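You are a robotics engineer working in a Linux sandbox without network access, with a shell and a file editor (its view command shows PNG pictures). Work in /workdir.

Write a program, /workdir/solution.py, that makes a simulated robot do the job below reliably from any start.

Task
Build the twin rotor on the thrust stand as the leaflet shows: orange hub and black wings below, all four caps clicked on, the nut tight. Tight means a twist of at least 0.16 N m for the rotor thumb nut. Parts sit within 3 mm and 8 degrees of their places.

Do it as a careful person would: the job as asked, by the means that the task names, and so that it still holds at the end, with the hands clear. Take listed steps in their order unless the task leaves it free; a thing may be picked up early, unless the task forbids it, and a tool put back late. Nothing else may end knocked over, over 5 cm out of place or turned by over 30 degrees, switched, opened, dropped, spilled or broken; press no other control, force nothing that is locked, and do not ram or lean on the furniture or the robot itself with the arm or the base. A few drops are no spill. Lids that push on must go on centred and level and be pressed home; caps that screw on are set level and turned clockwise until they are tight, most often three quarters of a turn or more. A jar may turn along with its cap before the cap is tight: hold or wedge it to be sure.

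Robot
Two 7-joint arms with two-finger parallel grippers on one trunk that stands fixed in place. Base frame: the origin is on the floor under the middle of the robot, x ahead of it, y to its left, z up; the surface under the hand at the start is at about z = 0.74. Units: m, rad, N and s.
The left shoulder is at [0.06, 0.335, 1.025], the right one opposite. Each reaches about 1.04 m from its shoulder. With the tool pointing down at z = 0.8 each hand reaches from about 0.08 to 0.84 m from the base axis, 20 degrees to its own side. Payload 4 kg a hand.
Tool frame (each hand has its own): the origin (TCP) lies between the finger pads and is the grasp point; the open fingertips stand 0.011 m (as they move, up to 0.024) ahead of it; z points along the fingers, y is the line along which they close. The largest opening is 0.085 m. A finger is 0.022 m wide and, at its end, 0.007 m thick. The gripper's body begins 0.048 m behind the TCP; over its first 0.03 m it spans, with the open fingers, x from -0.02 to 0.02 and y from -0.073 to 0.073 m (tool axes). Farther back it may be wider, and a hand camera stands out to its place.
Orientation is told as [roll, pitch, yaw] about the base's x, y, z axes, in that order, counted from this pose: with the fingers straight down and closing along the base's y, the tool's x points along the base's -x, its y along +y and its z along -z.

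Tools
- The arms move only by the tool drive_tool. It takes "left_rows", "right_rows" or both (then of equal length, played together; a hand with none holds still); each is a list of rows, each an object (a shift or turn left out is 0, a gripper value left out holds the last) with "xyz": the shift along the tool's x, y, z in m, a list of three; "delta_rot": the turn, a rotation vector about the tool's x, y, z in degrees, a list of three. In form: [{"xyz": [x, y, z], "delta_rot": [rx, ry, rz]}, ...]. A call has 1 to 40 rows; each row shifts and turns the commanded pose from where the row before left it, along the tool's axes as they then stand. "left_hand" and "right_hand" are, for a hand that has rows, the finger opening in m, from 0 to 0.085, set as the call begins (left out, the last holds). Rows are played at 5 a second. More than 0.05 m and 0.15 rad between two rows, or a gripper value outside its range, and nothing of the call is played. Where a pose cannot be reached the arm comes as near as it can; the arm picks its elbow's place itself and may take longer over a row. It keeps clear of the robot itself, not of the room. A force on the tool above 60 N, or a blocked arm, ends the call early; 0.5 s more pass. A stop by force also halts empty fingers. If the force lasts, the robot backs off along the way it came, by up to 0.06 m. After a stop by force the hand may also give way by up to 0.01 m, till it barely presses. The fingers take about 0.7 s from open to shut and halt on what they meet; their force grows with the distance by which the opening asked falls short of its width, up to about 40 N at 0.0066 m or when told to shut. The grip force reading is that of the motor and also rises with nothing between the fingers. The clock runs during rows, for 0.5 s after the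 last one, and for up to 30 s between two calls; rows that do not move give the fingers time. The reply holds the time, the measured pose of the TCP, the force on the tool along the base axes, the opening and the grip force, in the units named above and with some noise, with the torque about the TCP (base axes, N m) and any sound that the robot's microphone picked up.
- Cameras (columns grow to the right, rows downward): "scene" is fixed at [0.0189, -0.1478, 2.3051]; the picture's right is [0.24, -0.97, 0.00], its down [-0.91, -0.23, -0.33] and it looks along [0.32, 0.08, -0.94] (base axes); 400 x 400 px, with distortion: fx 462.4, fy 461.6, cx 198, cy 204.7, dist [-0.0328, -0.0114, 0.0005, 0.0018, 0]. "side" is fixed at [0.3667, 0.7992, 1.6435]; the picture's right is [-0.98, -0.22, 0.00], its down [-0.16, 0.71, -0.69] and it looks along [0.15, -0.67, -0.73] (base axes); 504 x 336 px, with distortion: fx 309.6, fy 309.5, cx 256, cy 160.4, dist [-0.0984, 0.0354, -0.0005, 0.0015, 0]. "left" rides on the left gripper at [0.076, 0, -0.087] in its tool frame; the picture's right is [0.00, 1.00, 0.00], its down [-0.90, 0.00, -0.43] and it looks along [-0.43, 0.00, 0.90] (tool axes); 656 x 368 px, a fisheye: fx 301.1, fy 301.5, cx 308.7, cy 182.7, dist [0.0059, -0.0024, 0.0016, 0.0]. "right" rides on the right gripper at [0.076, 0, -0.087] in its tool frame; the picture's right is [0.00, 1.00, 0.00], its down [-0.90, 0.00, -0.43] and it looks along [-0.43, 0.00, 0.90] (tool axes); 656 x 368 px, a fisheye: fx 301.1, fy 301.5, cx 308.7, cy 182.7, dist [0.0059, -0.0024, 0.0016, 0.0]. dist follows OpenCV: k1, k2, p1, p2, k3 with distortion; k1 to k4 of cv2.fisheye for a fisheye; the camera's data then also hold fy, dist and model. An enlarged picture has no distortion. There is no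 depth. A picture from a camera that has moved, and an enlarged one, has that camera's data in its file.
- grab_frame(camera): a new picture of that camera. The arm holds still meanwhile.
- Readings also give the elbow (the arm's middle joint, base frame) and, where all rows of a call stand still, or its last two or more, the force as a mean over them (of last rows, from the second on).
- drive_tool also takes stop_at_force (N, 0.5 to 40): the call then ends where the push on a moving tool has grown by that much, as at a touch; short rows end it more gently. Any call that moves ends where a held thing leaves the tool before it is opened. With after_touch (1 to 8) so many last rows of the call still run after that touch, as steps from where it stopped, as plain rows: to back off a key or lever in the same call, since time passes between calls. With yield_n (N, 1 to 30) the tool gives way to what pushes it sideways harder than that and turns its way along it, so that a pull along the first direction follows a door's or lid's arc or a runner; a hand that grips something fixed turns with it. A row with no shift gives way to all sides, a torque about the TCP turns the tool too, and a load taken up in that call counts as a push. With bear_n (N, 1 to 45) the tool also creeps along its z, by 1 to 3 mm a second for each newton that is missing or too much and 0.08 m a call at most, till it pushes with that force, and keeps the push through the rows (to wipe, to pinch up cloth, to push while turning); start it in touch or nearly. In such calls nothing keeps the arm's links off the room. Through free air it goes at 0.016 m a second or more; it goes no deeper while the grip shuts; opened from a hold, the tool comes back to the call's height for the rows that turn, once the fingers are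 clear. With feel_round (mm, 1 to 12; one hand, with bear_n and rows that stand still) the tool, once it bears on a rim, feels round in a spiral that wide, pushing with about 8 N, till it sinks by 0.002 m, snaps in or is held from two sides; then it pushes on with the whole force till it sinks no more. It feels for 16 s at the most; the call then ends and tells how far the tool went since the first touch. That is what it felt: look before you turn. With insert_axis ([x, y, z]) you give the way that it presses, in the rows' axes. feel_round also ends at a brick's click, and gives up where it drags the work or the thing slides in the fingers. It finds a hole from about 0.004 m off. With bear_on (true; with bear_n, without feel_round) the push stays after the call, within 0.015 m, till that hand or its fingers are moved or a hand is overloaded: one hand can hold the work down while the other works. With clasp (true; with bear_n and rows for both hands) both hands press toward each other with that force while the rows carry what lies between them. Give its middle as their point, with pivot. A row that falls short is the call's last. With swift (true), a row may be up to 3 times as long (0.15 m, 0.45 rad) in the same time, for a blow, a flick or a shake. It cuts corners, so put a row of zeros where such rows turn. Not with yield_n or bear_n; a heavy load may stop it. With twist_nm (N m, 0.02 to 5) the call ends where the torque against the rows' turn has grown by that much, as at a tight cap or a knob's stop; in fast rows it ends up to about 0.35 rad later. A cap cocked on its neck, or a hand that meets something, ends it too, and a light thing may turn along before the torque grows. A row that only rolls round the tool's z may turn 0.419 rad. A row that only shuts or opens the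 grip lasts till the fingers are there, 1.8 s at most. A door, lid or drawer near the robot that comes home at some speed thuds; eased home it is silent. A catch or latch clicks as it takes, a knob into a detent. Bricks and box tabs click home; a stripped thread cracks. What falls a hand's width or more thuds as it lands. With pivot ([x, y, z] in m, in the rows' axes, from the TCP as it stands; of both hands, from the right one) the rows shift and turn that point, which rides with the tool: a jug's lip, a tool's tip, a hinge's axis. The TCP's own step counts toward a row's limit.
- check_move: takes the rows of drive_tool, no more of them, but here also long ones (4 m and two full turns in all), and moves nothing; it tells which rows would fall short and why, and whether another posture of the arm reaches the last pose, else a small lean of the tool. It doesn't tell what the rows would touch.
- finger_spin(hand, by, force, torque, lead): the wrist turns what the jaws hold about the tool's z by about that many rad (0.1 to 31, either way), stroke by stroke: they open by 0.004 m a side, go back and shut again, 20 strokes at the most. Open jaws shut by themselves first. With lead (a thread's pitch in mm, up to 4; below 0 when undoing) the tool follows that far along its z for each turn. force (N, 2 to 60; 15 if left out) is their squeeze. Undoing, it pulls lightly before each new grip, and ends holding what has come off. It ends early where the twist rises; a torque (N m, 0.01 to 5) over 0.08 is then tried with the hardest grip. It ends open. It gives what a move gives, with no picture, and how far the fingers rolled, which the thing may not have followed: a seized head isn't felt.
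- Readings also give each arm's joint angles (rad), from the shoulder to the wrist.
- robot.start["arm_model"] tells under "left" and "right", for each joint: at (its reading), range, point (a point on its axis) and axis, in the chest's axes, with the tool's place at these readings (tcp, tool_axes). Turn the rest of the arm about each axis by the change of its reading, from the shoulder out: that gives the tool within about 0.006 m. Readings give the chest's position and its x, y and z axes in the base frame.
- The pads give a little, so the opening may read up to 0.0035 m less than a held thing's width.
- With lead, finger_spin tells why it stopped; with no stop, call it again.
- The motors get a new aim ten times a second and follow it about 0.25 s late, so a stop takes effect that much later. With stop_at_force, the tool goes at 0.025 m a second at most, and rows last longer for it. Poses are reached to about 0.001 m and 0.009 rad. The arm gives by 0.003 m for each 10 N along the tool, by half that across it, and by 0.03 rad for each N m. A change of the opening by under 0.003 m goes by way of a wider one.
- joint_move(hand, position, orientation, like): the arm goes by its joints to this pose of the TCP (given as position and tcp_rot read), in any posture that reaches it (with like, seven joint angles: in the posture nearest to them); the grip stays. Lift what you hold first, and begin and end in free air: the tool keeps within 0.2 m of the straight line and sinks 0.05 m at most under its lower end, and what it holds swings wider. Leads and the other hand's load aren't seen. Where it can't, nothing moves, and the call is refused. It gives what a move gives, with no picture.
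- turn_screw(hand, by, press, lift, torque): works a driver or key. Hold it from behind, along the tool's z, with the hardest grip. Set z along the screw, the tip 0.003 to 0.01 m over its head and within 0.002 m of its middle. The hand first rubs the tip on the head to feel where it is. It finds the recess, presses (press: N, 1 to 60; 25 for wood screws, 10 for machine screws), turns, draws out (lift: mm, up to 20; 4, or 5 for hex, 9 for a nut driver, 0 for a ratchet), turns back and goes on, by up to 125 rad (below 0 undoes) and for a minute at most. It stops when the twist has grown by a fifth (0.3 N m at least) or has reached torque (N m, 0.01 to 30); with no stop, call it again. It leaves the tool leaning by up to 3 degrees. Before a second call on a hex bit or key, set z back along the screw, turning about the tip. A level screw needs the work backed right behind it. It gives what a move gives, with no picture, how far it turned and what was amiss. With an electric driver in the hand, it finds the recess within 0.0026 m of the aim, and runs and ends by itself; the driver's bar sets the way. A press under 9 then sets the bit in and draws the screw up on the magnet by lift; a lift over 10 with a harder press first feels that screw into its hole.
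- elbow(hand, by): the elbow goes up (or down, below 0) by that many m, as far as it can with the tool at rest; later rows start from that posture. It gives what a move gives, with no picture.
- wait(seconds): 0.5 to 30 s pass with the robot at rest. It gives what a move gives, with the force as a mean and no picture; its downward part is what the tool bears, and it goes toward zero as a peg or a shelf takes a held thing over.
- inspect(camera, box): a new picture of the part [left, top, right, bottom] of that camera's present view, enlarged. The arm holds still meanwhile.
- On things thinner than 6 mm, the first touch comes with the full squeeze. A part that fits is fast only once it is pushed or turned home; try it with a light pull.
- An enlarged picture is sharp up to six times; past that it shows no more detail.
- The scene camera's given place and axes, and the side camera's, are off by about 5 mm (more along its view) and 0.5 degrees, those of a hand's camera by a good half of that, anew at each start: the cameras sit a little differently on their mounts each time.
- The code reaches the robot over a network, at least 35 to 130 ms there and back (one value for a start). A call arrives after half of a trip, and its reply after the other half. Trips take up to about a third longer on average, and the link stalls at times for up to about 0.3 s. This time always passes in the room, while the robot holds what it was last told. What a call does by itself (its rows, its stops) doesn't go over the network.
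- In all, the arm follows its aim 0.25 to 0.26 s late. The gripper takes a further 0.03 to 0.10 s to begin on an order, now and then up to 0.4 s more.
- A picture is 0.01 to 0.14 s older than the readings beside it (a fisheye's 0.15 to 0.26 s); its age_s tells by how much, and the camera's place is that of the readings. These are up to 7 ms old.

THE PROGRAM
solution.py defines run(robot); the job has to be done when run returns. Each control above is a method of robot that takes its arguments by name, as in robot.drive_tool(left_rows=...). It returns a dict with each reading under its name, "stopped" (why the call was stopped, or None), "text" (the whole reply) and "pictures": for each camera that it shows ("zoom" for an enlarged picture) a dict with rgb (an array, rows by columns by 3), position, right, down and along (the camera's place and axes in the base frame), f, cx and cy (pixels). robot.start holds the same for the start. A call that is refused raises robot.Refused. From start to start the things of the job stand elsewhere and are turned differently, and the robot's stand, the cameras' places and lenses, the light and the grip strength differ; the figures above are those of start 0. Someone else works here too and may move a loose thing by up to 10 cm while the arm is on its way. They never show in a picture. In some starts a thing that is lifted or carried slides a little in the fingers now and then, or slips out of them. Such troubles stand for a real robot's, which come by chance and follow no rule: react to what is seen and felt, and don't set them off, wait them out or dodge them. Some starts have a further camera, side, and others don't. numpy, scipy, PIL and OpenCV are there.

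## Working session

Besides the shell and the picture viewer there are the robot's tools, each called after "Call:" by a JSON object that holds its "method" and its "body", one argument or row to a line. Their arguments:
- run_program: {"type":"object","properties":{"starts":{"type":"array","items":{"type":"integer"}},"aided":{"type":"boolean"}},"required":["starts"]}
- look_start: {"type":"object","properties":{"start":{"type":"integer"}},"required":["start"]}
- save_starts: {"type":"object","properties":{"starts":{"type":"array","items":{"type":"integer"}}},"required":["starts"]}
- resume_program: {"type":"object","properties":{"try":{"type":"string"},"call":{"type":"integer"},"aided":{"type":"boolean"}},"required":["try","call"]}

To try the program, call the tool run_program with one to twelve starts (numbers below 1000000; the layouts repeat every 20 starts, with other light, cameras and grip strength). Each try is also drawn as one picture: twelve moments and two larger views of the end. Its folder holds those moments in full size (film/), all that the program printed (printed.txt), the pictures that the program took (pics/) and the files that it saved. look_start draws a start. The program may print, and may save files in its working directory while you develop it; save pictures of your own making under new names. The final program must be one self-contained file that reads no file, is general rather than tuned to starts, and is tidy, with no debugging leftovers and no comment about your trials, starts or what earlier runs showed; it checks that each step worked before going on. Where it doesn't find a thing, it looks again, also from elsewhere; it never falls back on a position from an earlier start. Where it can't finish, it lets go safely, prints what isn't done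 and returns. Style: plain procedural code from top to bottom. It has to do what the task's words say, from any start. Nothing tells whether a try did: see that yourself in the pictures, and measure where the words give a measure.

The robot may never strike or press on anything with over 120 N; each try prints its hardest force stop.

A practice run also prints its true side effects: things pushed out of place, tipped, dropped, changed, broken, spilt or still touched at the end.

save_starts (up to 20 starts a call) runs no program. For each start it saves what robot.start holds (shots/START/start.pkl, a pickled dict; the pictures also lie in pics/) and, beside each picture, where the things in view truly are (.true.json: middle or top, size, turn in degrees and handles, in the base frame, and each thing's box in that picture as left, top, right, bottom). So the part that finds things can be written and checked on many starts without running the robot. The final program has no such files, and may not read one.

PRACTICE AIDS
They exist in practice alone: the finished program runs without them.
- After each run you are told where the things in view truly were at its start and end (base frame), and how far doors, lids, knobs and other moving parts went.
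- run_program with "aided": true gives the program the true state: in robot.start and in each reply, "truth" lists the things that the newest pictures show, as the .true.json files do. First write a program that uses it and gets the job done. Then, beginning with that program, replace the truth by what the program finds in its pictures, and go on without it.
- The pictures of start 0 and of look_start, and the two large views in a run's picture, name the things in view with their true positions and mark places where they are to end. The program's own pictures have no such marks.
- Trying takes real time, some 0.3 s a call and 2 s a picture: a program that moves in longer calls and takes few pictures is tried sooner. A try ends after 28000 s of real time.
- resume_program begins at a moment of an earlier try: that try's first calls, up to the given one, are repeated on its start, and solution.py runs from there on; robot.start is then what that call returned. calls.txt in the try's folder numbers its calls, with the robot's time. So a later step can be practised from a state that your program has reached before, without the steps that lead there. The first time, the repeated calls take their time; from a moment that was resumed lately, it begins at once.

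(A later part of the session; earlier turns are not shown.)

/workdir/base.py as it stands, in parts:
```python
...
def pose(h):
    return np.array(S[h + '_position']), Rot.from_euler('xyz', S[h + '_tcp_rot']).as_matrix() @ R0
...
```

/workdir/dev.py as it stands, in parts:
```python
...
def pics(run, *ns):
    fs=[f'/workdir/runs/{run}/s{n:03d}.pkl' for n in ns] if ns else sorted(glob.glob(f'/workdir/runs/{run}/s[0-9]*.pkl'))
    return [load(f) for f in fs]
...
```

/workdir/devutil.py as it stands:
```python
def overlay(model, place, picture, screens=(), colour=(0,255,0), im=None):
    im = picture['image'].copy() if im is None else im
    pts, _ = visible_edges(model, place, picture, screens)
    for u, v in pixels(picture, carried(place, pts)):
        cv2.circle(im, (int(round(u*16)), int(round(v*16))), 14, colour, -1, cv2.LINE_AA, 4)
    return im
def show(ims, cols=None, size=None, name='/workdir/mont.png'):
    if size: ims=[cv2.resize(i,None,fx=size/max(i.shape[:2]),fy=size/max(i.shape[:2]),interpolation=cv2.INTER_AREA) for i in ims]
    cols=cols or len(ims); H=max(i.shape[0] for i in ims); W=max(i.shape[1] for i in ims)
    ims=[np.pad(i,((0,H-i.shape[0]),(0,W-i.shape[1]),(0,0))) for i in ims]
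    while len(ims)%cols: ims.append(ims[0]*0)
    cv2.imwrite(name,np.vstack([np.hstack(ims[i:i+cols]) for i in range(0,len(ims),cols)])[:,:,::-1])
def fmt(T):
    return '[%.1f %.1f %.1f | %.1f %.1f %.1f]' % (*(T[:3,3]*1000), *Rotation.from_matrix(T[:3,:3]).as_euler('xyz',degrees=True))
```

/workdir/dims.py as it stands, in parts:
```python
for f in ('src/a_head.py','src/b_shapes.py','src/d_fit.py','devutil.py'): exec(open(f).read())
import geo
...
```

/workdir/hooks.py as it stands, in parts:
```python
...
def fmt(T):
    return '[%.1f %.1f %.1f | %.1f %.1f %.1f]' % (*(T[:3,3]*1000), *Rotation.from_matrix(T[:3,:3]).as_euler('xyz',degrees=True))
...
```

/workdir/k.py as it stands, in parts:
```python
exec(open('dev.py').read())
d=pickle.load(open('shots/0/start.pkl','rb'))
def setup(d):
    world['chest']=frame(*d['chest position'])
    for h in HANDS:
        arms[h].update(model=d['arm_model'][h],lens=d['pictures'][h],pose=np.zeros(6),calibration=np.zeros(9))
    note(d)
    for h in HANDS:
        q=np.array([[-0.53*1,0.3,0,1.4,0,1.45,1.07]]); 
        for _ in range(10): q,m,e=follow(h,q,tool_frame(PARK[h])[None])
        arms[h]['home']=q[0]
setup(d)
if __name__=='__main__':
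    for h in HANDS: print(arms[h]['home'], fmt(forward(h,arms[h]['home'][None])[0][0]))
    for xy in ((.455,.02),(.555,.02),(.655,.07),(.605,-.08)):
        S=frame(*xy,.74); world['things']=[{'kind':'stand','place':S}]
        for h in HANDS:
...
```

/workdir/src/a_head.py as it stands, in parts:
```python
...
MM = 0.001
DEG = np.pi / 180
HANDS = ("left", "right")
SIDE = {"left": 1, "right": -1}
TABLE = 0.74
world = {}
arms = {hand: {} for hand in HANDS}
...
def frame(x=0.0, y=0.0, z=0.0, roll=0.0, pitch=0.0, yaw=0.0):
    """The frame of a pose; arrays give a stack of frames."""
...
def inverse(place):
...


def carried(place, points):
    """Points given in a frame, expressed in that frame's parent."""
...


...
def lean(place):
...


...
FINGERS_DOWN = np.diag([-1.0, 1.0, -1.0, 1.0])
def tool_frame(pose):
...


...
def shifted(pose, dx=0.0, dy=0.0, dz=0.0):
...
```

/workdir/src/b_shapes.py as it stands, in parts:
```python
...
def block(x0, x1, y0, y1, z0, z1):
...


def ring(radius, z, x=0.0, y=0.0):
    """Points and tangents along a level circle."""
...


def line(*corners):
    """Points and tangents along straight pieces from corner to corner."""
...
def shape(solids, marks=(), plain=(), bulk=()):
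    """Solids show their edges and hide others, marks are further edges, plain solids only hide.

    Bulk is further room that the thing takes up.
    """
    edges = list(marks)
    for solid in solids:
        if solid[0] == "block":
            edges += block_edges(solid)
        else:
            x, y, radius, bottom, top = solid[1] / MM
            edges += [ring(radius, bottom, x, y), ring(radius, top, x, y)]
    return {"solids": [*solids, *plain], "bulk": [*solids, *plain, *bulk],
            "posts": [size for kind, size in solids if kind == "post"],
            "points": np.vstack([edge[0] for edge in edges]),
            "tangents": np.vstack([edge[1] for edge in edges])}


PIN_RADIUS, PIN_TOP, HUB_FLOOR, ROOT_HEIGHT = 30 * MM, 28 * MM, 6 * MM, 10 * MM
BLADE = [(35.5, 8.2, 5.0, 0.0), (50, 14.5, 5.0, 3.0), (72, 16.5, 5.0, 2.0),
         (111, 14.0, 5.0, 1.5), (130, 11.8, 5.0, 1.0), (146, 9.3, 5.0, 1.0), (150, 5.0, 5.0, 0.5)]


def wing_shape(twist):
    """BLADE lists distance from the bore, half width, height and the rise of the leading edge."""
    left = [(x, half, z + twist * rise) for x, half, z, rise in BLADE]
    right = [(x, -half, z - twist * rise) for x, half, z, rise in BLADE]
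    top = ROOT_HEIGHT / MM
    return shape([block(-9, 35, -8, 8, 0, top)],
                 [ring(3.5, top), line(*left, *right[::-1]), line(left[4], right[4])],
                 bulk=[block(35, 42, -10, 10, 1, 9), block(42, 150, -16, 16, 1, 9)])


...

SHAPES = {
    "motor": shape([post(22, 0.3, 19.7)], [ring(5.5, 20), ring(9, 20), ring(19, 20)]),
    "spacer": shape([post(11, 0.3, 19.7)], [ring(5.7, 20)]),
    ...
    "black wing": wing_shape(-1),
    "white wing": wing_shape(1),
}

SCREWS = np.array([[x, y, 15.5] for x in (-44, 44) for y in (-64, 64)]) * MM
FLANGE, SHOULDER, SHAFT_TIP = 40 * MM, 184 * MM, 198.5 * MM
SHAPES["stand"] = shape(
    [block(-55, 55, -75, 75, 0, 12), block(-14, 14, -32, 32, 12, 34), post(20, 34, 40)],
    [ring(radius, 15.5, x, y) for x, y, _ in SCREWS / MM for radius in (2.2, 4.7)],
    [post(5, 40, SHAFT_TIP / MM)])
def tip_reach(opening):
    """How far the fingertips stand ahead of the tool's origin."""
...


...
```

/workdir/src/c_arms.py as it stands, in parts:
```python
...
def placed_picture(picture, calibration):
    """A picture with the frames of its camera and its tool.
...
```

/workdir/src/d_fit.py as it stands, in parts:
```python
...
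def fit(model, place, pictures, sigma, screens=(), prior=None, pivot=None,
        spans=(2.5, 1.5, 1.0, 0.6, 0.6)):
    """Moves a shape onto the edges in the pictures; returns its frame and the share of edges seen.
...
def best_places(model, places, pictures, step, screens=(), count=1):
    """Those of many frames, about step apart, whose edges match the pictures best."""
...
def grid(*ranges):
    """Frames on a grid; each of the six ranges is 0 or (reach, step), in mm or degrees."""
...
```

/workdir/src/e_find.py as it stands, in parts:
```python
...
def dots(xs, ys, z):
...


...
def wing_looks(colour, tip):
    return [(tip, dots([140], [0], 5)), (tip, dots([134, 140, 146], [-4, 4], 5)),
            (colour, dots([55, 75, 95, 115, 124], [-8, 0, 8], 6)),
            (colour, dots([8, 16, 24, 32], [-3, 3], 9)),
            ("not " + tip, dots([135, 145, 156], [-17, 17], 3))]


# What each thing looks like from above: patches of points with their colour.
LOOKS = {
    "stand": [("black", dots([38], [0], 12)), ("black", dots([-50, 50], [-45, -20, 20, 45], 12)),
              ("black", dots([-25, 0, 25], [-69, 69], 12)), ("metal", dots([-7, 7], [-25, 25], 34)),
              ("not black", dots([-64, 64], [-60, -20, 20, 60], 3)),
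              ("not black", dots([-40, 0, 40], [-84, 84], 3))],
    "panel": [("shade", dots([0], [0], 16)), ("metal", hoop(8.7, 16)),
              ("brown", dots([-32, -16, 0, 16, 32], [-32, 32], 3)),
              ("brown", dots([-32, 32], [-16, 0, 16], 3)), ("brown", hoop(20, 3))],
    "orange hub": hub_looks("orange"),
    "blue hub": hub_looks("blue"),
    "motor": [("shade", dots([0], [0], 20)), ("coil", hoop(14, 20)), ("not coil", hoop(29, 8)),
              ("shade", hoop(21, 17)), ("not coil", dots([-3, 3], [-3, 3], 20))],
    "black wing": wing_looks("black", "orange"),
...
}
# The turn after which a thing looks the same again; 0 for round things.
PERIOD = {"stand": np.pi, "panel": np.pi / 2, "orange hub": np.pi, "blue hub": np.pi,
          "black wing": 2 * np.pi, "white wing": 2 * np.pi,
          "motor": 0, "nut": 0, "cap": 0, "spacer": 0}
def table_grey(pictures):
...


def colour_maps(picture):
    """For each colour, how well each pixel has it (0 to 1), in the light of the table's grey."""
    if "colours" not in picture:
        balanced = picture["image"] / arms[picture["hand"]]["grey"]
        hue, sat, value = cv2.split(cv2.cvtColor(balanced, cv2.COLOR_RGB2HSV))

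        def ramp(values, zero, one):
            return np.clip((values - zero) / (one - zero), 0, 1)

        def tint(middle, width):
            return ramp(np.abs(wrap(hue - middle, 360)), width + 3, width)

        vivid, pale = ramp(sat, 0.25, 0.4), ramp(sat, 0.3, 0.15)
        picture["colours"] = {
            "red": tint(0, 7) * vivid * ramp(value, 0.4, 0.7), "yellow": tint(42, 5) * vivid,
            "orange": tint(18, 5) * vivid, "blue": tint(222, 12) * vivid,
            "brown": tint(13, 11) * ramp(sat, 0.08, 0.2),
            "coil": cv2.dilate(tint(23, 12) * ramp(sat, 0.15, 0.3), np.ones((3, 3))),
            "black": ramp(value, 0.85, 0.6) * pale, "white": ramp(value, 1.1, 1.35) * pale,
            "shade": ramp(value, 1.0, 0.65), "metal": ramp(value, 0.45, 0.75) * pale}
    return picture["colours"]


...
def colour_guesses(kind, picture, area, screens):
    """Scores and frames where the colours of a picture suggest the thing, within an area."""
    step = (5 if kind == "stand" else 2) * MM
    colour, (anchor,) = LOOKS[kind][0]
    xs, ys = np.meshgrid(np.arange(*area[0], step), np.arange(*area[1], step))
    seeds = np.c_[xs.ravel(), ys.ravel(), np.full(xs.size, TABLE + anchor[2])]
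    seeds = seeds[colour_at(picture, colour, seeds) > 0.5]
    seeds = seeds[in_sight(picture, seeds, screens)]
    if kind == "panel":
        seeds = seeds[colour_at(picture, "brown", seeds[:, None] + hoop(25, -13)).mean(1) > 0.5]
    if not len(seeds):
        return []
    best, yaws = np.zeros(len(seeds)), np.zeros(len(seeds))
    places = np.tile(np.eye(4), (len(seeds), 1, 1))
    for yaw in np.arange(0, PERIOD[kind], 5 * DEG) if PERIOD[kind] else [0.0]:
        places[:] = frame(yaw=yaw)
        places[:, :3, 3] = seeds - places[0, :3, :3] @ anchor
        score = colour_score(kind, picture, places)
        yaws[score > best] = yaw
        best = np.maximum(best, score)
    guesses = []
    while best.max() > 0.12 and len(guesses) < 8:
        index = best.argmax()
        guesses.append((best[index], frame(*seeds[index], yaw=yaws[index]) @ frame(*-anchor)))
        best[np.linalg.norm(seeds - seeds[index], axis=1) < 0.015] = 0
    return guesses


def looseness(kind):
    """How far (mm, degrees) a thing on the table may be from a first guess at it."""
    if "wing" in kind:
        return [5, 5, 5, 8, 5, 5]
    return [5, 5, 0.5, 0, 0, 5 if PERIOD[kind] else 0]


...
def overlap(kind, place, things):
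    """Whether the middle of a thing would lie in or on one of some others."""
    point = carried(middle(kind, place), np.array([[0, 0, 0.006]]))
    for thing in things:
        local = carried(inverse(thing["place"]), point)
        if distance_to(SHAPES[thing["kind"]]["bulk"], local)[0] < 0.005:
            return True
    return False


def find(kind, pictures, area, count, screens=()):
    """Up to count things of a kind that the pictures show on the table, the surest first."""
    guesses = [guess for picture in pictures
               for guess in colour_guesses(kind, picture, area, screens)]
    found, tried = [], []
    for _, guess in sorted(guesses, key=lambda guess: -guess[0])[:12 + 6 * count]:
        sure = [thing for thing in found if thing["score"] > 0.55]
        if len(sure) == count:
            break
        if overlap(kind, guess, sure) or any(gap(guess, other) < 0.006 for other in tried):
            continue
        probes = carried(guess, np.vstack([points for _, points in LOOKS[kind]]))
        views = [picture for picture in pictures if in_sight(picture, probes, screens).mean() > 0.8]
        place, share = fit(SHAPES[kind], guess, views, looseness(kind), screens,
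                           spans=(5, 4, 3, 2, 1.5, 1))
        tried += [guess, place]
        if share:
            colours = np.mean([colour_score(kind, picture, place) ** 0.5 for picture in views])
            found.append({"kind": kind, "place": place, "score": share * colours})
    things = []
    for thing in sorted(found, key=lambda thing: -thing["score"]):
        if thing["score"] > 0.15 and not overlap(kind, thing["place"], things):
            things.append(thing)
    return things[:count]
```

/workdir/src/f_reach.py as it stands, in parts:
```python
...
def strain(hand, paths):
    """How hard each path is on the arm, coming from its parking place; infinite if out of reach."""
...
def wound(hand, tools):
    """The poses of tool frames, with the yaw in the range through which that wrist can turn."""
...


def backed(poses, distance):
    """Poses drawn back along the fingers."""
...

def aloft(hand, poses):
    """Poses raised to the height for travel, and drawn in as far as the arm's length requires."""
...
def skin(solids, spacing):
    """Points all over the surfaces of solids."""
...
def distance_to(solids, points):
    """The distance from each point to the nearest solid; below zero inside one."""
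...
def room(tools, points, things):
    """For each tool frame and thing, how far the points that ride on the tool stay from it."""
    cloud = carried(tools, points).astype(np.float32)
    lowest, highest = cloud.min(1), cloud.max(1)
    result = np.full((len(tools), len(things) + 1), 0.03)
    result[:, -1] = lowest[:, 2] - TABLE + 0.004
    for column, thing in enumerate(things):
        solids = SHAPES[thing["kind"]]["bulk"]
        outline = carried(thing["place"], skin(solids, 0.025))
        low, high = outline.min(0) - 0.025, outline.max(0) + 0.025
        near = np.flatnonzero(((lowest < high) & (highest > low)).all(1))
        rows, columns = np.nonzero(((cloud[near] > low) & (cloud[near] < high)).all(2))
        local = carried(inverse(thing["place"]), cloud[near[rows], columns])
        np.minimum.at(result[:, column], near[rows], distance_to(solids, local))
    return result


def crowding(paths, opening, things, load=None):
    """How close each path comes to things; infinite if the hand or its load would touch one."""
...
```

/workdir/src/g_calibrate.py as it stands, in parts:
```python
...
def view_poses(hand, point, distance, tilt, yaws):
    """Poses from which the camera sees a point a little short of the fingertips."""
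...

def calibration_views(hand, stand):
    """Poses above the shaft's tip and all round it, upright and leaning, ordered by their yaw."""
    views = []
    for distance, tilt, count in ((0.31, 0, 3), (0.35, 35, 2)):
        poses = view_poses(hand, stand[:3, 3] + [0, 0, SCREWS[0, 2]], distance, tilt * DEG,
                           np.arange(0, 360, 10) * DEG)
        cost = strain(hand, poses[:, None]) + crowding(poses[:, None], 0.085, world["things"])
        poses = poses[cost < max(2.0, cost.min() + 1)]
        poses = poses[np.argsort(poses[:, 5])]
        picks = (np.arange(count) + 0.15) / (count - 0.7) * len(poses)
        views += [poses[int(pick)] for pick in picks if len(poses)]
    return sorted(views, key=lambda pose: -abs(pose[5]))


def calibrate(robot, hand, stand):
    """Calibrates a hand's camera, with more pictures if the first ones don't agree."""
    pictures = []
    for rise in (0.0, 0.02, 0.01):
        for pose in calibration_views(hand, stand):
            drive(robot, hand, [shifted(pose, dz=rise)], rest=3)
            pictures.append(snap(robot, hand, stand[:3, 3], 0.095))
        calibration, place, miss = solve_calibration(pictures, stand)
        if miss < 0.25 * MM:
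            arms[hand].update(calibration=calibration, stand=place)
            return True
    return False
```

View /workdir/mont.png

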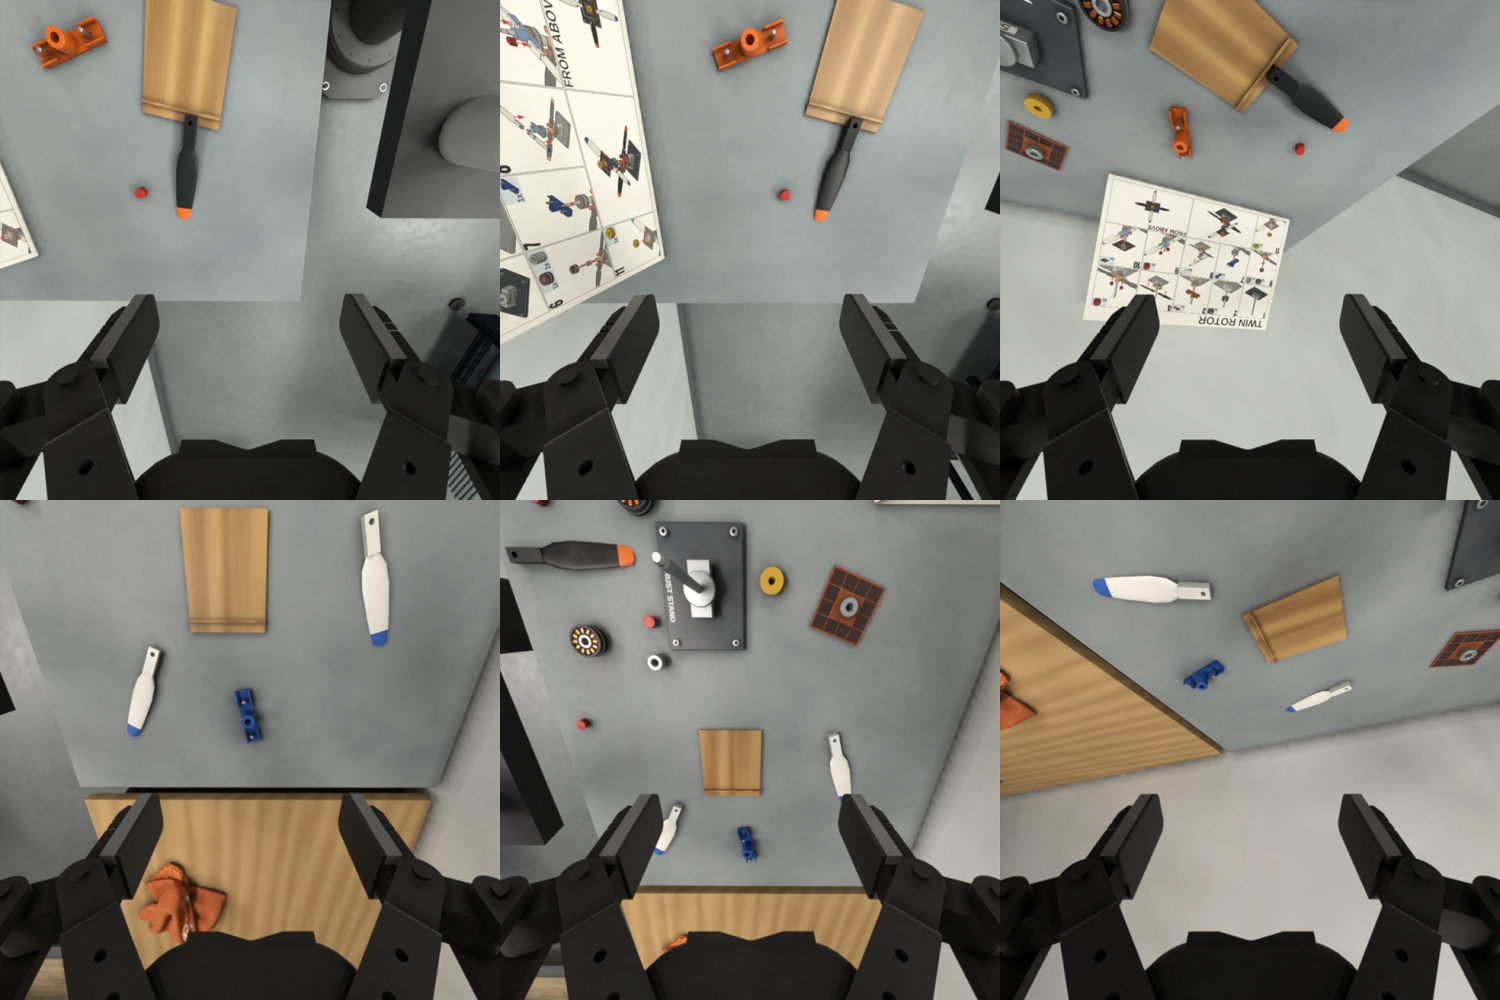

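```bash
cd /workdir && python - <<'E'
import re
p='src/b_shapes.py'; s=open(p).read()
s=s.replace('''    return {"solids": [*solids, *plain], "bulk": [*solids, *plain, *bulk],
''','''    return {"solids": [*solids, *plain], "bulk": [*solids, *plain, *bulk],
''')
s=s.replace('''PIN_RADIUS, PIN_TOP, HUB_FLOOR, ROOT_HEIGHT = 30 * MM, 28 * MM, 6 * MM, 10 * MM
BLADE = [(35.5, 8.2, 5.0, 0.0), (50, 14.5, 5.0, 3.0), (72, 16.5, 5.0, 2.0),
         (111, 14.0, 5.0, 1.5), (130, 11.8, 5.0, 1.0), (146, 9.3, 5.0, 1.0), (150, 5.0, 5.0, 0.5)]
''','''PIN_RADIUS, PIN_TOP, HUB_FLOOR, ROOT_HEIGHT = 30 * MM, 28 * MM, 6 * MM, 12 * MM
BLADE = [(36, 9.4, 7, 1.0), (47, 14.5, 7.2, 2.5), (71, 16.7, 7, 2.5), (111, 14.2, 7, 1.5),
         (130, 12.3, 7, 1.25), (146.5, 9.8, 6.5, 0.75), (150.2, 4.5, 7, 0.5)]
''')
s=s.replace('''    return shape([block(-9, 35, -8, 8, 0, top)],
                 [ring(3.5, top), line(*left, *right[::-1]), line(left[4], right[4])],
                 bulk=[block(35, 42, -10, 10, 1, 9), block(42, 150, -16, 16, 1, 9)])
''','''    tip_border = line(left[4], (BLADE[4][0], 0, 8.5), right[4])
    return shape([block(-9, 34, -8, 8, 0, top)],
                 [ring(3.25, top), line(*left, *right[::-1]), tip_border],
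                 plain=[block(34, 42, -8, 8, 6, 8), block(42, 128, -11, 11, 6.5, 7.5)],
                 bulk=[block(34, 42, -11, 11, 3, 11), block(42, 150, -16, 16, 4, 10)])
''')
s=s.replace('''SHAPES = {
''','''def leaflet_shape():
    """A board that leans back from its lower edge; steps stand in for its slope."""
    face = line((0, -212, 0), (0, 212, 0), (148, 212, 264), (148, -212, 264), (0, -212, 0))
    steps = np.linspace(0, 1, 9)[1:]
    return shape([], [face], [block(148 * k, 160, -212, 212, 0, 264 * k) for k in steps],
                 [block(148 * k - 24, 170, -220, 220, 0, 264 * k + 5) for k in steps])


SHAPES = {
''')
s=s.replace('''    "white wing": wing_shape(1),
''','''    "white wing": wing_shape(1),
    "rest": shape([block(-70, 70, -55, 55, 0, 5)],
                  bulk=[block(57 * end, 63 * end, -55, 55, 0, 10) for end in (-1, 1)]),
    "leaflet": leaflet_shape(),
''')
s=s.replace('[[x, y, 15.5]','[[x, y, 15.1]').replace('ring(radius, 15.5, x, y)','ring(radius, 15.1, x, y)')
open(p,'w').write(s)
p='src/e_find.py'; s=open(p).read()
s=s.replace('''    return [(tip, dots([140], [0], 5)), (tip, dots([134, 140, 146], [-4, 4], 5)),
            (colour, dots([55, 75, 95, 115, 124], [-8, 0, 8], 6)),
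            (colour, dots([8, 16, 24, 32], [-3, 3], 9)),
            ("not " + tip, dots([135, 145, 156], [-17, 17], 3))]
''','''    return [(tip, dots([140], [0], 5)), (tip, dots([134, 140, 146], [-4, 4], 7)),
            (colour, dots([55, 75, 95, 115, 124], [-8, 0, 8], 8)),
            (colour, dots([8, 16, 24, 32], [-3, 3], 11)),
            ("not " + tip, dots([135, 145, 156], [-17, 17], 5))]


def on_leaflet(ups, ys):
    return np.array([[148 * up, y, 264 * up] for up in ups for y in ys]) * MM
''')
s=s.replace('''LOOKS = {
''','''LOOKS = {
    "leaflet": [("white", on_leaflet([0.03], [0])),
                ("white", on_leaflet([0.04, 0.1], range(-200, 201, 25))),
                ("white", on_leaflet([0.05, 0.1, 0.2, 0.3, 0.4], [-200, 200])),
                ("not white", dots([-12], range(-200, 201, 50), 0)),
                ("not white", on_leaflet([0.02, 0.06, 0.1], [-226])),
                ("not white", on_leaflet([0.02, 0.06, 0.1], [226]))],
    "rest": [("wood", dots([0], [40], 5)), ("wood", dots([-62, 62], [-45, -20, 0, 20, 45], 5)),
             ("wood", dots([-40, -15, 15, 40], [-47, 47], 5)),
             ("not wood", dots([-78, 78], [-45, -20, 20, 45], 3)),
             ("not wood", dots([-55, -20, 20, 55], [-63, 63], 3))],
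''')
s=s.replace('''PERIOD = {"stand": np.pi,''','''PERIOD = {"leaflet": 2 * np.pi, "rest": np.pi, "stand": np.pi,''')
s=s.replace('''            "brown":''','''            "wood": tint(34, 8) * ramp(sat, 0.2, 0.3),
            "brown":''')
s=s.replace('''step = (5 if kind == "stand" else 2) * MM''','''step = (5 if kind in ("stand", "rest", "leaflet") else 2) * MM''')
s=s.replace('''    return [5, 5, 0.5, 0, 0, 5 if PERIOD[kind] else 0]''','''    return [5, 5, 0.3, 0, 0, 5 if PERIOD[kind] else 0]''')
open(p,'w').write(s)
E
cat > lf2.py <<'E'
exec(open('dev.py').read())
ims=[]
for s in (0,6,11,13):
    A=pics(f'011_start{s}')
    cal={h:[p for p in A if p['hand']==h][-1]['calibration'] for h in HANDS}
    P=[placed_picture(p,cal[p['hand']]) for p in A[:10]]
    for h in HANDS: arms[h]['grey']=table_grey([p for p in P if p['hand']==h][:4])
    S=find('stand',P,[(.3,.85),(-.3,.3)],1)[0]['place']; x,y=S[:2,3]
    t=time.time(); L=find('leaflet',P,[(x+.05,x+.4),(y-.6,y+.6)],1); t1=time.time()-t
    R=find('rest',P,[(x-.28,x+.42),(y-.62,y+.62)],3)
    print(s,fmt(S),'%.1f'%t1,[(fmt(l['place']),round(l['score'],2)) for l in L+R])
    for n in (4,1,7):
        im=None
        for l in L+R: im=overlay(SHAPES[l['kind']],l['place'],P[n],im=im)
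        ims.append(im)
show(ims,4,400)
E
python lf2.py
```

```text
0 [554.6 20.0 739.5 | -0.0 0.0 -0.0] 6.7 [('[774.7 325.4 740.3 | 0.0 0.0 0.4]', np.float64(0.58)), ('[469.9 248.6 739.9 | -0.0 0.0 77.6]', np.float64(0.86)), ('[584.3 -254.6 739.6 | 0.0 -0.0 89.9]', np.float64(0.83))]
6 [554.9 -29.7 739.6 | 0.0 0.0 0.0] 9.5 [('[709.8 299.1 740.5 | -0.0 -0.0 8.3]', np.float64(0.62)), ('[556.8 293.5 739.7 | -0.0 0.0 80.4]', np.float64(0.82)), ('[582.8 -286.5 739.8 | 0.0 0.0 83.7]', np.float64(0.81))]
11 [655.5 119.9 739.5 | 0.0 -0.0 180.0] 4.8 [('[875.8 412.1 740.2 | 0.0 -0.0 2.4]', np.float64(0.8)), ('[685.1 -154.2 739.7 | -0.0 0.0 90.1]', np.float64(0.97)), ('[685.3 395.4 739.7 | -0.0 0.0 90.1]', np.float64(0.93))]
13 [454.8 20.1 739.7 | -0.0 -0.0 -0.0] 8.8 [('[673.1 362.6 740.3 | -0.0 -0.0 0.3]', np.float64(0.73)), ('[607.4 -219.0 739.7 | 0.0 0.0 96.5]', np.float64(0.75)), ('[439.8 267.4 739.9 | -0.0 0.0 116.6]', np.float64(0.22))]
```

View /workdir/mont.png

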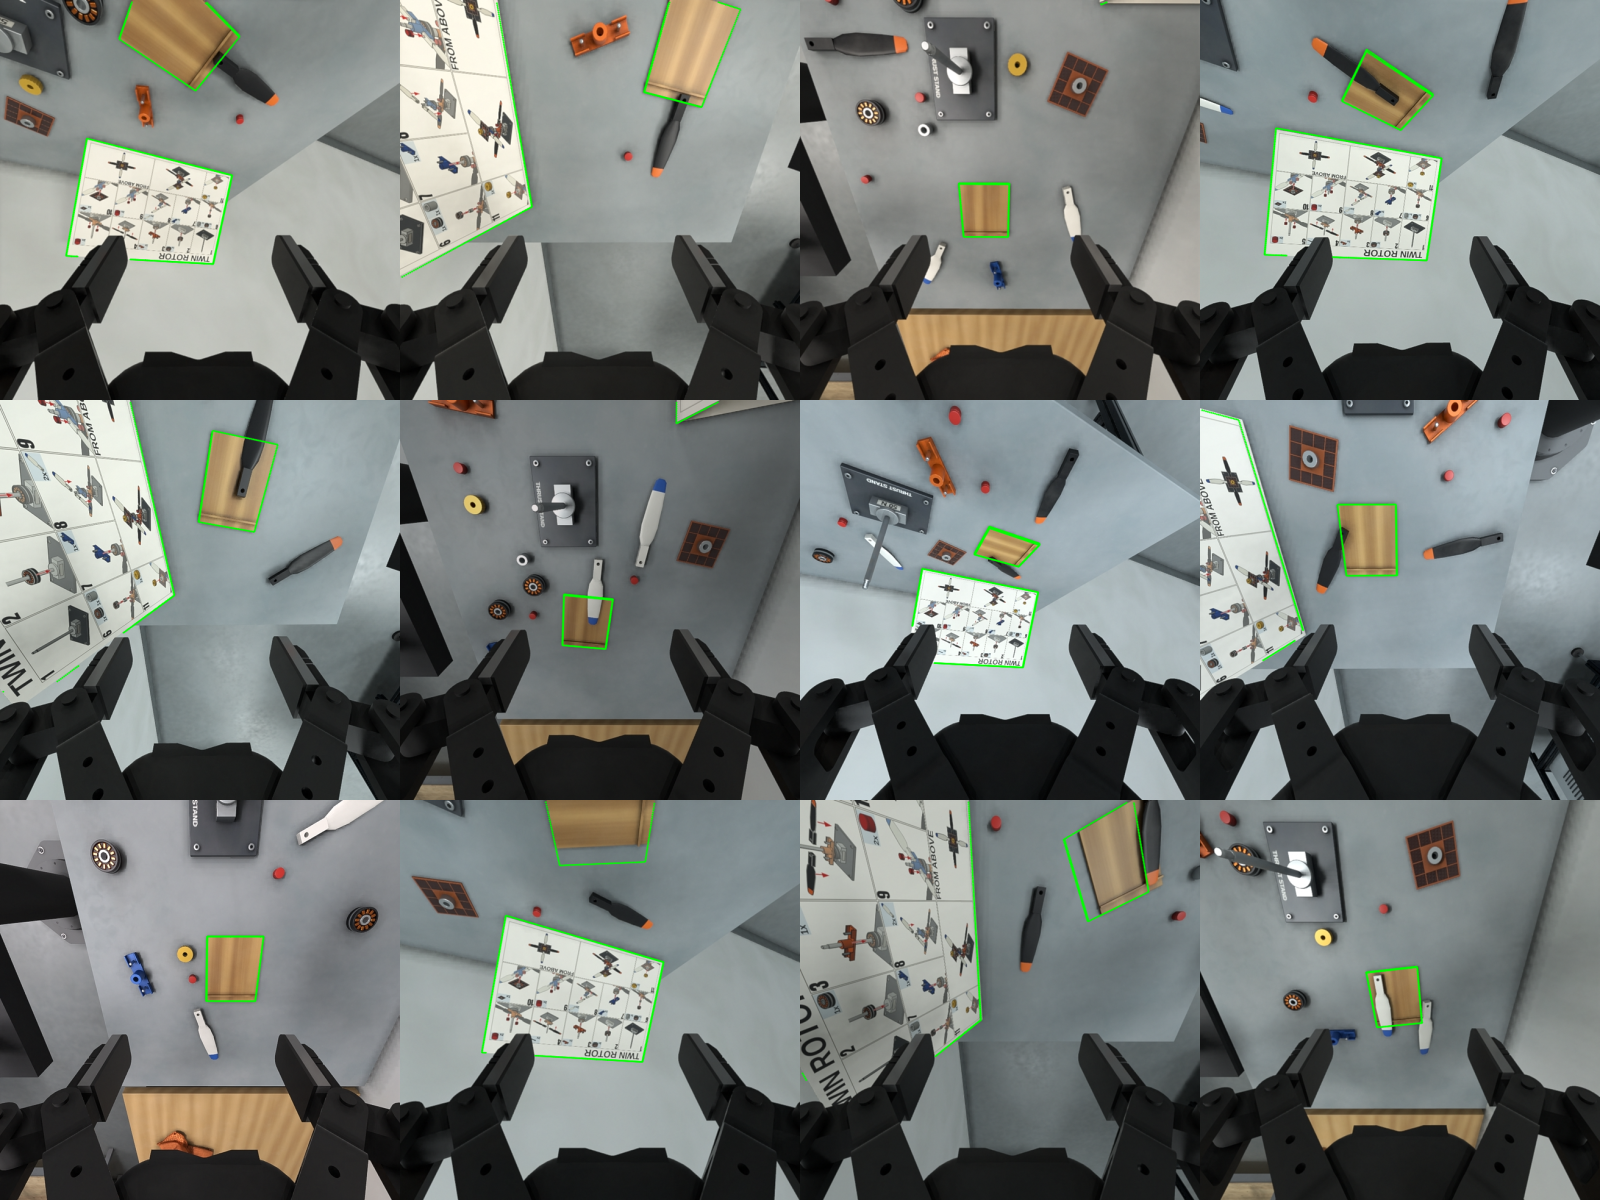

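```bash
cd /workdir && cat > lf3.py <<'E'
exec(open('dev.py').read())
s=13
A=pics(f'011_start{s}')
cal={h:[p for p in A if p['hand']==h][-1]['calibration'] for h in HANDS}
P=[placed_picture(p,cal[p['hand']]) for p in A[:10]]
for h in HANDS: arms[h]['grey']=table_grey([p for p in P if p['hand']==h][:4])
ims=[]
for p in (P[0],P[3]):
    G=colour_guesses('rest',p,[(.2,.8),(0,.6)],())
    print([(round(a,2),fmt(b)) for a,b in G])
    ims+=[overlay(SHAPES['rest'],G[0][1],p) if G else p['image'],(np.dstack([colour_maps(p)['wood']]*3)*255).astype(np.uint8)]
show(ims,4,400)
E
python lf3.py
```

```text
[(np.float64(0.34), '[441.3 271.9 740.0 | 0.0 0.0 115.0]'), (np.float64(0.31), '[396.9 268.7 740.0 | 0.0 0.0 25.0]'), (np.float64(0.26), '[429.4 266.9 740.0 | 0.0 0.0 100.0]'), (np.float64(0.25), '[434.8 271.5 740.0 | 0.0 0.0 85.0]'), (np.float64(0.24), '[446.9 283.7 740.0 | 0.0 0.0 25.0]'), (np.float64(0.23), '[456.9 263.7 740.0 | 0.0 0.0 25.0]'), (np.float64(0.22), '[416.9 260.6 740.0 | 0.0 0.0 10.0]'), (np.float64(0.22), '[436.9 276.3 740.0 | 0.0 0.0 155.0]')]
[(np.float64(0.4), '[441.3 261.9 740.0 | 0.0 0.0 115.0]'), (np.float64(0.32), '[396.9 268.7 740.0 | 0.0 0.0 25.0]'), (np.float64(0.3), '[428.3 258.3 740.0 | 0.0 0.0 135.0]'), (np.float64(0.28), '[411.9 233.7 740.0 | 0.0 0.0 25.0]'), (np.float64(0.28), '[446.9 283.7 740.0 | 0.0 0.0 25.0]'), (np.float64(0.27), '[446.3 276.9 740.0 | 0.0 0.0 115.0]'), (np.float64(0.27), '[461.9 253.7 740.0 | 0.0 0.0 25.0]'), (np.float64(0.25), '[440.7 260.6 740.0 | 0.0 0.0 140.0]')]
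```

View /workdir/mont.png

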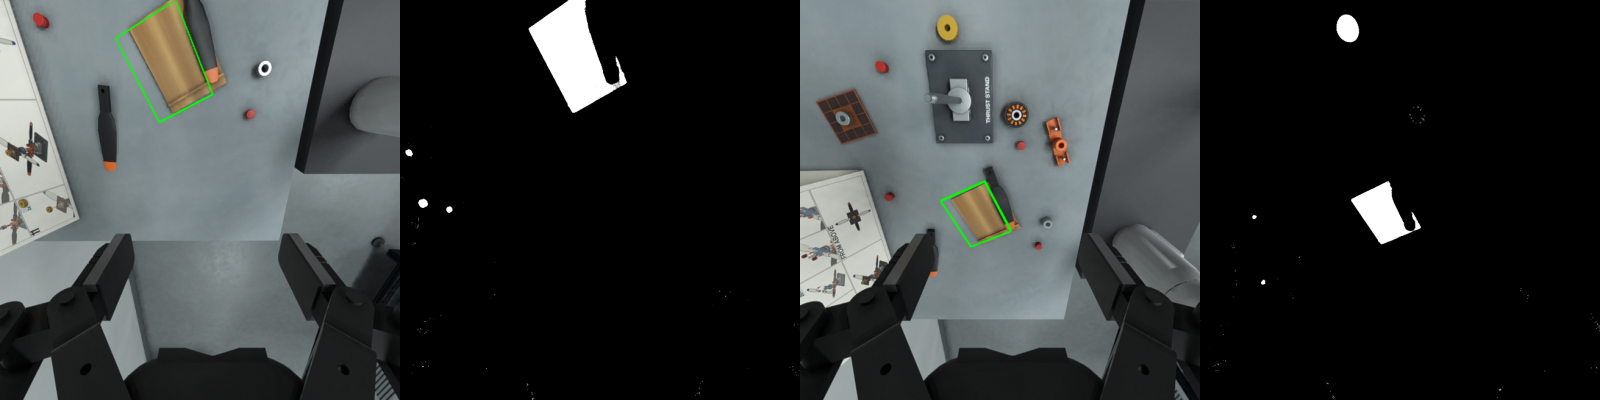

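```bash
cd /workdir && python - <<'E'
p='src/e_find.py'; s=open(p).read()
s=s.replace('''step = (5 if kind in ("stand", "rest", "leaflet") else 2) * MM''','''step = (5 if kind in FURNITURE else 2) * MM''')
s=s.replace('''        place, share = fit(SHAPES[kind], guess, views, looseness(kind), screens,
                           spans=(5, 4, 3, 2, 1.5, 1))
        tried += [guess, place]
''','''        place = guess
        if kind in FURNITURE:
            places = guess @ grid((24, 4), (24, 4), 0, 0, 0, (6, 3))
            place = best_places(SHAPES[kind], places, views, 4 * MM, screens)[0]
        place, share = fit(SHAPES[kind], place, views, looseness(kind), screens,
                           spans=(5, 4, 3, 2, 1.5, 1))
        tried += [guess, place]
''')
s=s.replace('''# The turn after''','''FURNITURE = ("stand", "leaflet", "rest", "wall")
# The turn after''')
s=s.replace('''    """Whether the middle of a thing would lie in or on one of some others."""''','''    """Whether the middle of a thing would lie in or on one of some others."""''')
open(p,'w').write(s)
p='src/b_shapes.py'; s=open(p).read()
s=s.replace('''    return {"solids": [*solids, *plain], "bulk": [*solids, *plain, *bulk],
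''','''    bulk = [*solids, *plain, *bulk]
    ends = np.vstack([size if kind == "block" else
                      [[*size[:2] - size[2], size[3]], [*size[:2] + size[2], size[4]]]
                      for kind, size in bulk])
    return {"solids": [*solids, *plain], "bulk": bulk,
            "corners": np.stack(np.meshgrid(*zip(ends.min(0), ends.max(0))), -1).reshape(-1, 3),
''')
s=s.replace('''    "leaflet": leaflet_shape(),
''','''    "leaflet": leaflet_shape(),
    "wall": shape([block(395, 500, -900, 900, 0, 900)]),
''')
open(p,'w').write(s)
p='src/f_reach.py'; s=open(p).read()
s=s.replace('''        solids = SHAPES[thing["kind"]]["bulk"]
        outline = carried(thing["place"], skin(solids, 0.025))
        low, high = outline.min(0) - 0.025, outline.max(0) + 0.025
''','''        model = SHAPES[thing["kind"]]
        corners = carried(thing["place"], model["corners"])
        low, high = corners.min(0) - 0.02, corners.max(0) + 0.02
''')
s=s.replace('''        local = carried(inverse(thing["place"]), cloud[near[rows], columns])
        np.minimum.at(result[:, column], near[rows], distance_to(solids, local))
''','''        if len(rows):
            local = carried(inverse(thing["place"]), cloud[near[rows], columns])
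            np.minimum.at(result[:, column], near[rows], distance_to(model["bulk"], local))
''')
open(p,'w').write(s)
p='src/g_calibrate.py'; s=open(p).read()
a=s.index('def calibration_views'); b=s.index('def calibrate(')
s=s[:a]+'''def calibration_views(hand, stand):
    """Five poses above the shaft's tip that differ as much as they can, ordered by their yaw."""
    point, yaws = stand[:3, 3] + [0, 0, SCREWS[0, 2]], np.arange(0, 360, 15) * DEG
    poses = np.vstack([view_poses(hand, point, distance, tilt * DEG, yaws)
                       for distance, tilt in ((0.31, 0), (0.32, 20), (0.35, 35), (0.42, 35))])
    poses = poses[poses[:, 2] > TABLE + SHAFT_TIP + 0.025]
    cost = strain(hand, poses[:, None]) + crowding(poses[:, None], 0.085, world["things"])
    poses = poses[cost < max(2.0, np.sort(cost)[8])]
    turns = tool_frame(poses)[:, :3, :3].reshape(-1, 9)
    chosen = [np.abs(poses[:, 5]).argmax()]
    while len(chosen) < 5:
        chosen.append(np.linalg.norm(turns[:, None] - turns[chosen], axis=2).min(1).argmax())
    return sorted(poses[chosen], key=lambda pose: -abs(pose[5]))


'''+s[b:]
open(p,'w').write(s)
E
cat > src/h_plan.py <<'E'


# ---------------------------------------------------------------- choosing hand and grip

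WIDTH = {"motor": 44 * MM, "spacer": 22 * MM, "cap": 16 * MM, "nut": 32 * MM, "panel": 24 * MM,
         "orange hub": 22 * MM, "blue hub": 22 * MM, "black wing": 16 * MM, "white wing": 16 * MM}
# How far above a part's foot the fingertips end.
GRIP_HEIGHT = {"motor": 3 * MM, "spacer": 3 * MM, "cap": 2.5 * MM, "nut": 2.5 * MM,
               "panel": 5 * MM, "orange hub": 15 * MM, "blue hub": 15 * MM}
# Lean of the hand toward a wing's tip (degrees) and the pads' lowest corner on its root (mm).
WING_GRIPS = [(15, 24, 4.4), (0, 14, 6.5), (25, 22, 3.7), (38, 21, 2.6), (-15, -6, 6.5),
              (-25, 18.5, 3)]


def grip_frame(kind, yaw, tilt, corner, height):
    """The tool's frame in a part's frame, with the pads' lowest corner at (corner, height).

    The hand leans toward the x axis, turned by yaw; its camera is on that side for a tilt of
    zero or more, else on the other.
    """
    side = 1 if tilt >= 0 else -1
    return (frame(yaw=yaw) @ frame(corner, 0, height, 0, abs(tilt), 0) @ frame(-11 * MM)
            @ frame(yaw=np.pi * (side > 0)) @ FINGERS_DOWN @ frame(z=-tip_reach(WIDTH[kind])))


def grips(kind):
    """The ways to hold a part, as (cost, the tool's frame in the part's), the cheapest first."""
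    options = []
    if "wing" in kind:
        for rank, (outward, corner, height) in enumerate(WING_GRIPS):
            way = 1 if outward >= 0 else -1
            for side in (1, -1):
                options.append((0.15 * rank, grip_frame(
                    kind, np.pi * (way < 0), side * (abs(outward) * DEG + 1e-9),
                    way * corner * MM, height * MM)))
    else:
        for tilt in np.array([0, 15, -15, 25, -25, 38, -38]) * DEG:
            corner = max(4, 11 - 12 * np.sin(abs(tilt))) * MM
            for yaw in np.array([0, 25, -25, 40, -40] if "hub" in kind else [0]) * DEG:
                options.append((1.5 * tilt ** 2 + 0.5 * abs(yaw),
                                grip_frame(kind, yaw, tilt, corner, GRIP_HEIGHT[kind])))
    return sorted(options, key=lambda option: option[0])


def likenesses(kind):
    """The turns about a part's bore that leave it looking the same."""
    return frame(yaw=np.arange(0, 2 * np.pi - 0.01, PERIOD[kind] or 15 * DEG))


def pick_paths(hand, tools):
    """Ways down to parts: from aloft to a viewpoint, along the fingers, and the last bit plumb."""
    poses = wound(hand, tools)
    above = shifted(poses, dz=0.012)
    viewpoint = backed(above, 0.055)
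    return np.stack([aloft(hand, viewpoint), viewpoint, above, poses], 1)


def place_paths(hand, tools, drop):
    """Ways down to seats: from aloft to a height of drop above them, and then plumb."""
    poses = wound(hand, tools)
    above = shifted(poses, dz=drop)
    return np.stack([aloft(hand, above), above, shifted(poses, dz=0.002)], 1)


def path_costs(hand, paths, kind, grip, spare, things, part=None):
    """What it takes to follow each path with open fingers, and all but its end with a part."""
    cost = strain(hand, paths)
    load = carried(inverse(grip), skin(SHAPES[kind]["bulk"], 0.008))
    others = [thing for thing in things if thing is not part]
    for piece, opening, obstacles, cloud in ((paths[:, -1:], spare, things, None),
                                             (paths, spare, things, None),
                                             (paths[:, :-1], 0.0, others, load)):
        able = np.isfinite(cost)
        if able.any():
            cost[able] += crowding(piece[able], WIDTH[kind] + opening, obstacles, cloud) / 3
    return cost


def plans(parts, seat, drop, upright=False):
    """Ways to bring one of some parts of a kind to a seat, the easiest first."""
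    kind, things, found = parts[0]["kind"], world["things"], []
    turns = likenesses(kind)
    for spare, extra in ((0.012, 0.0), (0.006, 1.0)):
        for effort, grip in grips(kind):
            if upright and lean(grip @ FINGERS_DOWN) > DEG:
                continue
            if found and min(plan["cost"] for plan in found) < effort + extra + 2.0:
                break
            for hand in HANDS:
                within = [part for part in parts
                          if SIDE[hand] * (part["place"][1, 3] - world["stand"][1, 3]) > -0.25]
                paths = place_paths(hand, seat @ turns @ grip, drop)
                placing = path_costs(hand, paths, kind, grip, 0.008, things) if within else [np.inf]
                for part in within if np.isfinite(placing).any() else []:
                    ways = pick_paths(hand, part["place"] @ turns @ grip)
                    picking = path_costs(hand, ways, kind, grip, spare, things, part)
                    swing = np.abs(ways[:, None, -1, 5] - paths[:, -1, 5])
                    total = effort + extra + picking[:, None] + placing + 0.1 * swing
                    first, second = np.unravel_index(total.argmin(), total.shape)
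                    if np.isfinite(total.min()):
                        found.append({"cost": total.min(), "hand": hand, "part": part, "grip": grip,
                                      "opening": WIDTH[kind] + spare, "picked": turns[first],
                                      "placed": turns[second]})
    return sorted(found, key=lambda plan: plan["cost"])
E
cat > off.py <<'E'
exec(open('k.py').read())
import json
def stand_of(s):
    # from the scene picture's known layout: nearest round value found earlier
    return STANDS[s%20]
E
python - <<'E'
import json,glob
for f in glob.glob('/workdir/shots/0/pics/*'): print(f)
E
cat st.py | head -30; grep -h "" runs/010_start4/printed.txt | head -30
```

```text
/workdir/shots/0/pics/000_scene.png
/workdir/shots/0/pics/000_left.json
/workdir/shots/0/pics/000_left.png
/workdir/shots/0/pics/000_side.true.json
/workdir/shots/0/pics/000_scene.json
/workdir/shots/0/pics/000_scene.true.json
/workdir/shots/0/pics/000_right.true.json
/workdir/shots/0/pics/000_right.png
/workdir/shots/0/pics/000_left.true.json
/workdir/shots/0/pics/000_side.json
/workdir/shots/0/pics/000_right.json
/workdir/shots/0/pics/000_side.png
exec(open('dev.py').read())
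def circ(r,z): return ring(r,z)[0]
PT={'cap':{'top':circ(3,14)},'nut':{'top':circ(10,16),'hole':circ(1.5,16)},'spacer':{'top':circ(8.3,20),'hole':circ(2,20),'out':circ(24,0)},
'motor':{'hole':circ(2,20),'ring':circ(7.3,20),'coil':circ(14,20),'rim':circ(20.5,19)},
'panel':{'hole':circ(2,16),'ring':circ(8.7,16),'cell':np.array([[x,y,3] for x in(-30,30) for y in (-30,-15,0,15,30)])*MM,'in':np.array([[x,y,3] for x in(-16,16) for y in (-16,16)])*MM},
'orange hub':{'boss':circ(8.3,34),'floor':line((15,0,6),(24,0,6))[0],'end':line((37,0,6),(44,0,6))[0]},
'blue hub':{'boss':circ(8.3,34),'floor':line((15,0,6),(24,0,6))[0],'end':line((37,0,6),(44,0,6))[0]},
'black wing':{'tip':line((135,0,5),(145,0,5))[0],'blade':line((10,0,8),(120,0,8))[0]},
'white wing':{'tip':line((135,0,5),(145,0,5))[0],'blade':line((10,0,8),(120,0,8))[0]}}
out={}
for s in STARTS:
    P=pics(f'010_start{s}')
    for p in P:
        im=p['image'].astype(np.float32)
        g=im[:360].reshape(-1,3); ok=(g.max(1)<1.35*g.min(1))&(g.min(1)>70); grey=np.median(g[ok],0)
        tp=np.vstack([carried(T,circ(40,0)) for k,T in true_parts(s) if k=='cap'] ); sp=pixels(p,tp); v=in_picture(p,sp)&(sp[:,1]<360)
        if s in(0,7,11) : print(s,p['hand'],grey,np.median(sample(im,sp[v][None])[0],0) if v.any() else None)
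        n=im/grey
        for k,T in true_parts(s):
            for name,pts in PT[k].items():
                sp=pixels(p,carried(T,pts))
                if in_picture(p,sp).all() and sp[:,1].max()<360:
                    out.setdefault((k,name),[]).append(cv2.cvtColor(sample(n,sp[None]),cv2.COLOR_RGB2HSV)[0])
        for t in truth(s):
            if t['name']=='wing rest':
                sp=pixels(p,carried(frame(*t['centre']),circ(30,0)))
                if in_picture(p,sp).all() and sp[:,1].max()<360: out.setdefault(('wood',''),[]).append(cv2.cvtColor(sample(n,sp[None]),cv2.COLOR_RGB2HSV)[0])
for k in sorted(out):
    a=np.vstack(out[k]); a[:,0]=(a[:,0]+60)%360-60
    print(k,len(out[k]),'H',np.percentile(a[:,0],[3,25,50,75,97]).round(),'S',np.percentile(a[:,1],[3,25,50,75,97]).round(2),'V',np.percentile(a[:,2],[3,25,50,75,97]).round(2))
[29/52 #8] [ 0.347 -0.07   0.97   1.726  0.059  1.45   1.859] [ 0.415 -0.079  1.014  1.73   0.068  1.456  1.831] 6931.6558129787445
```

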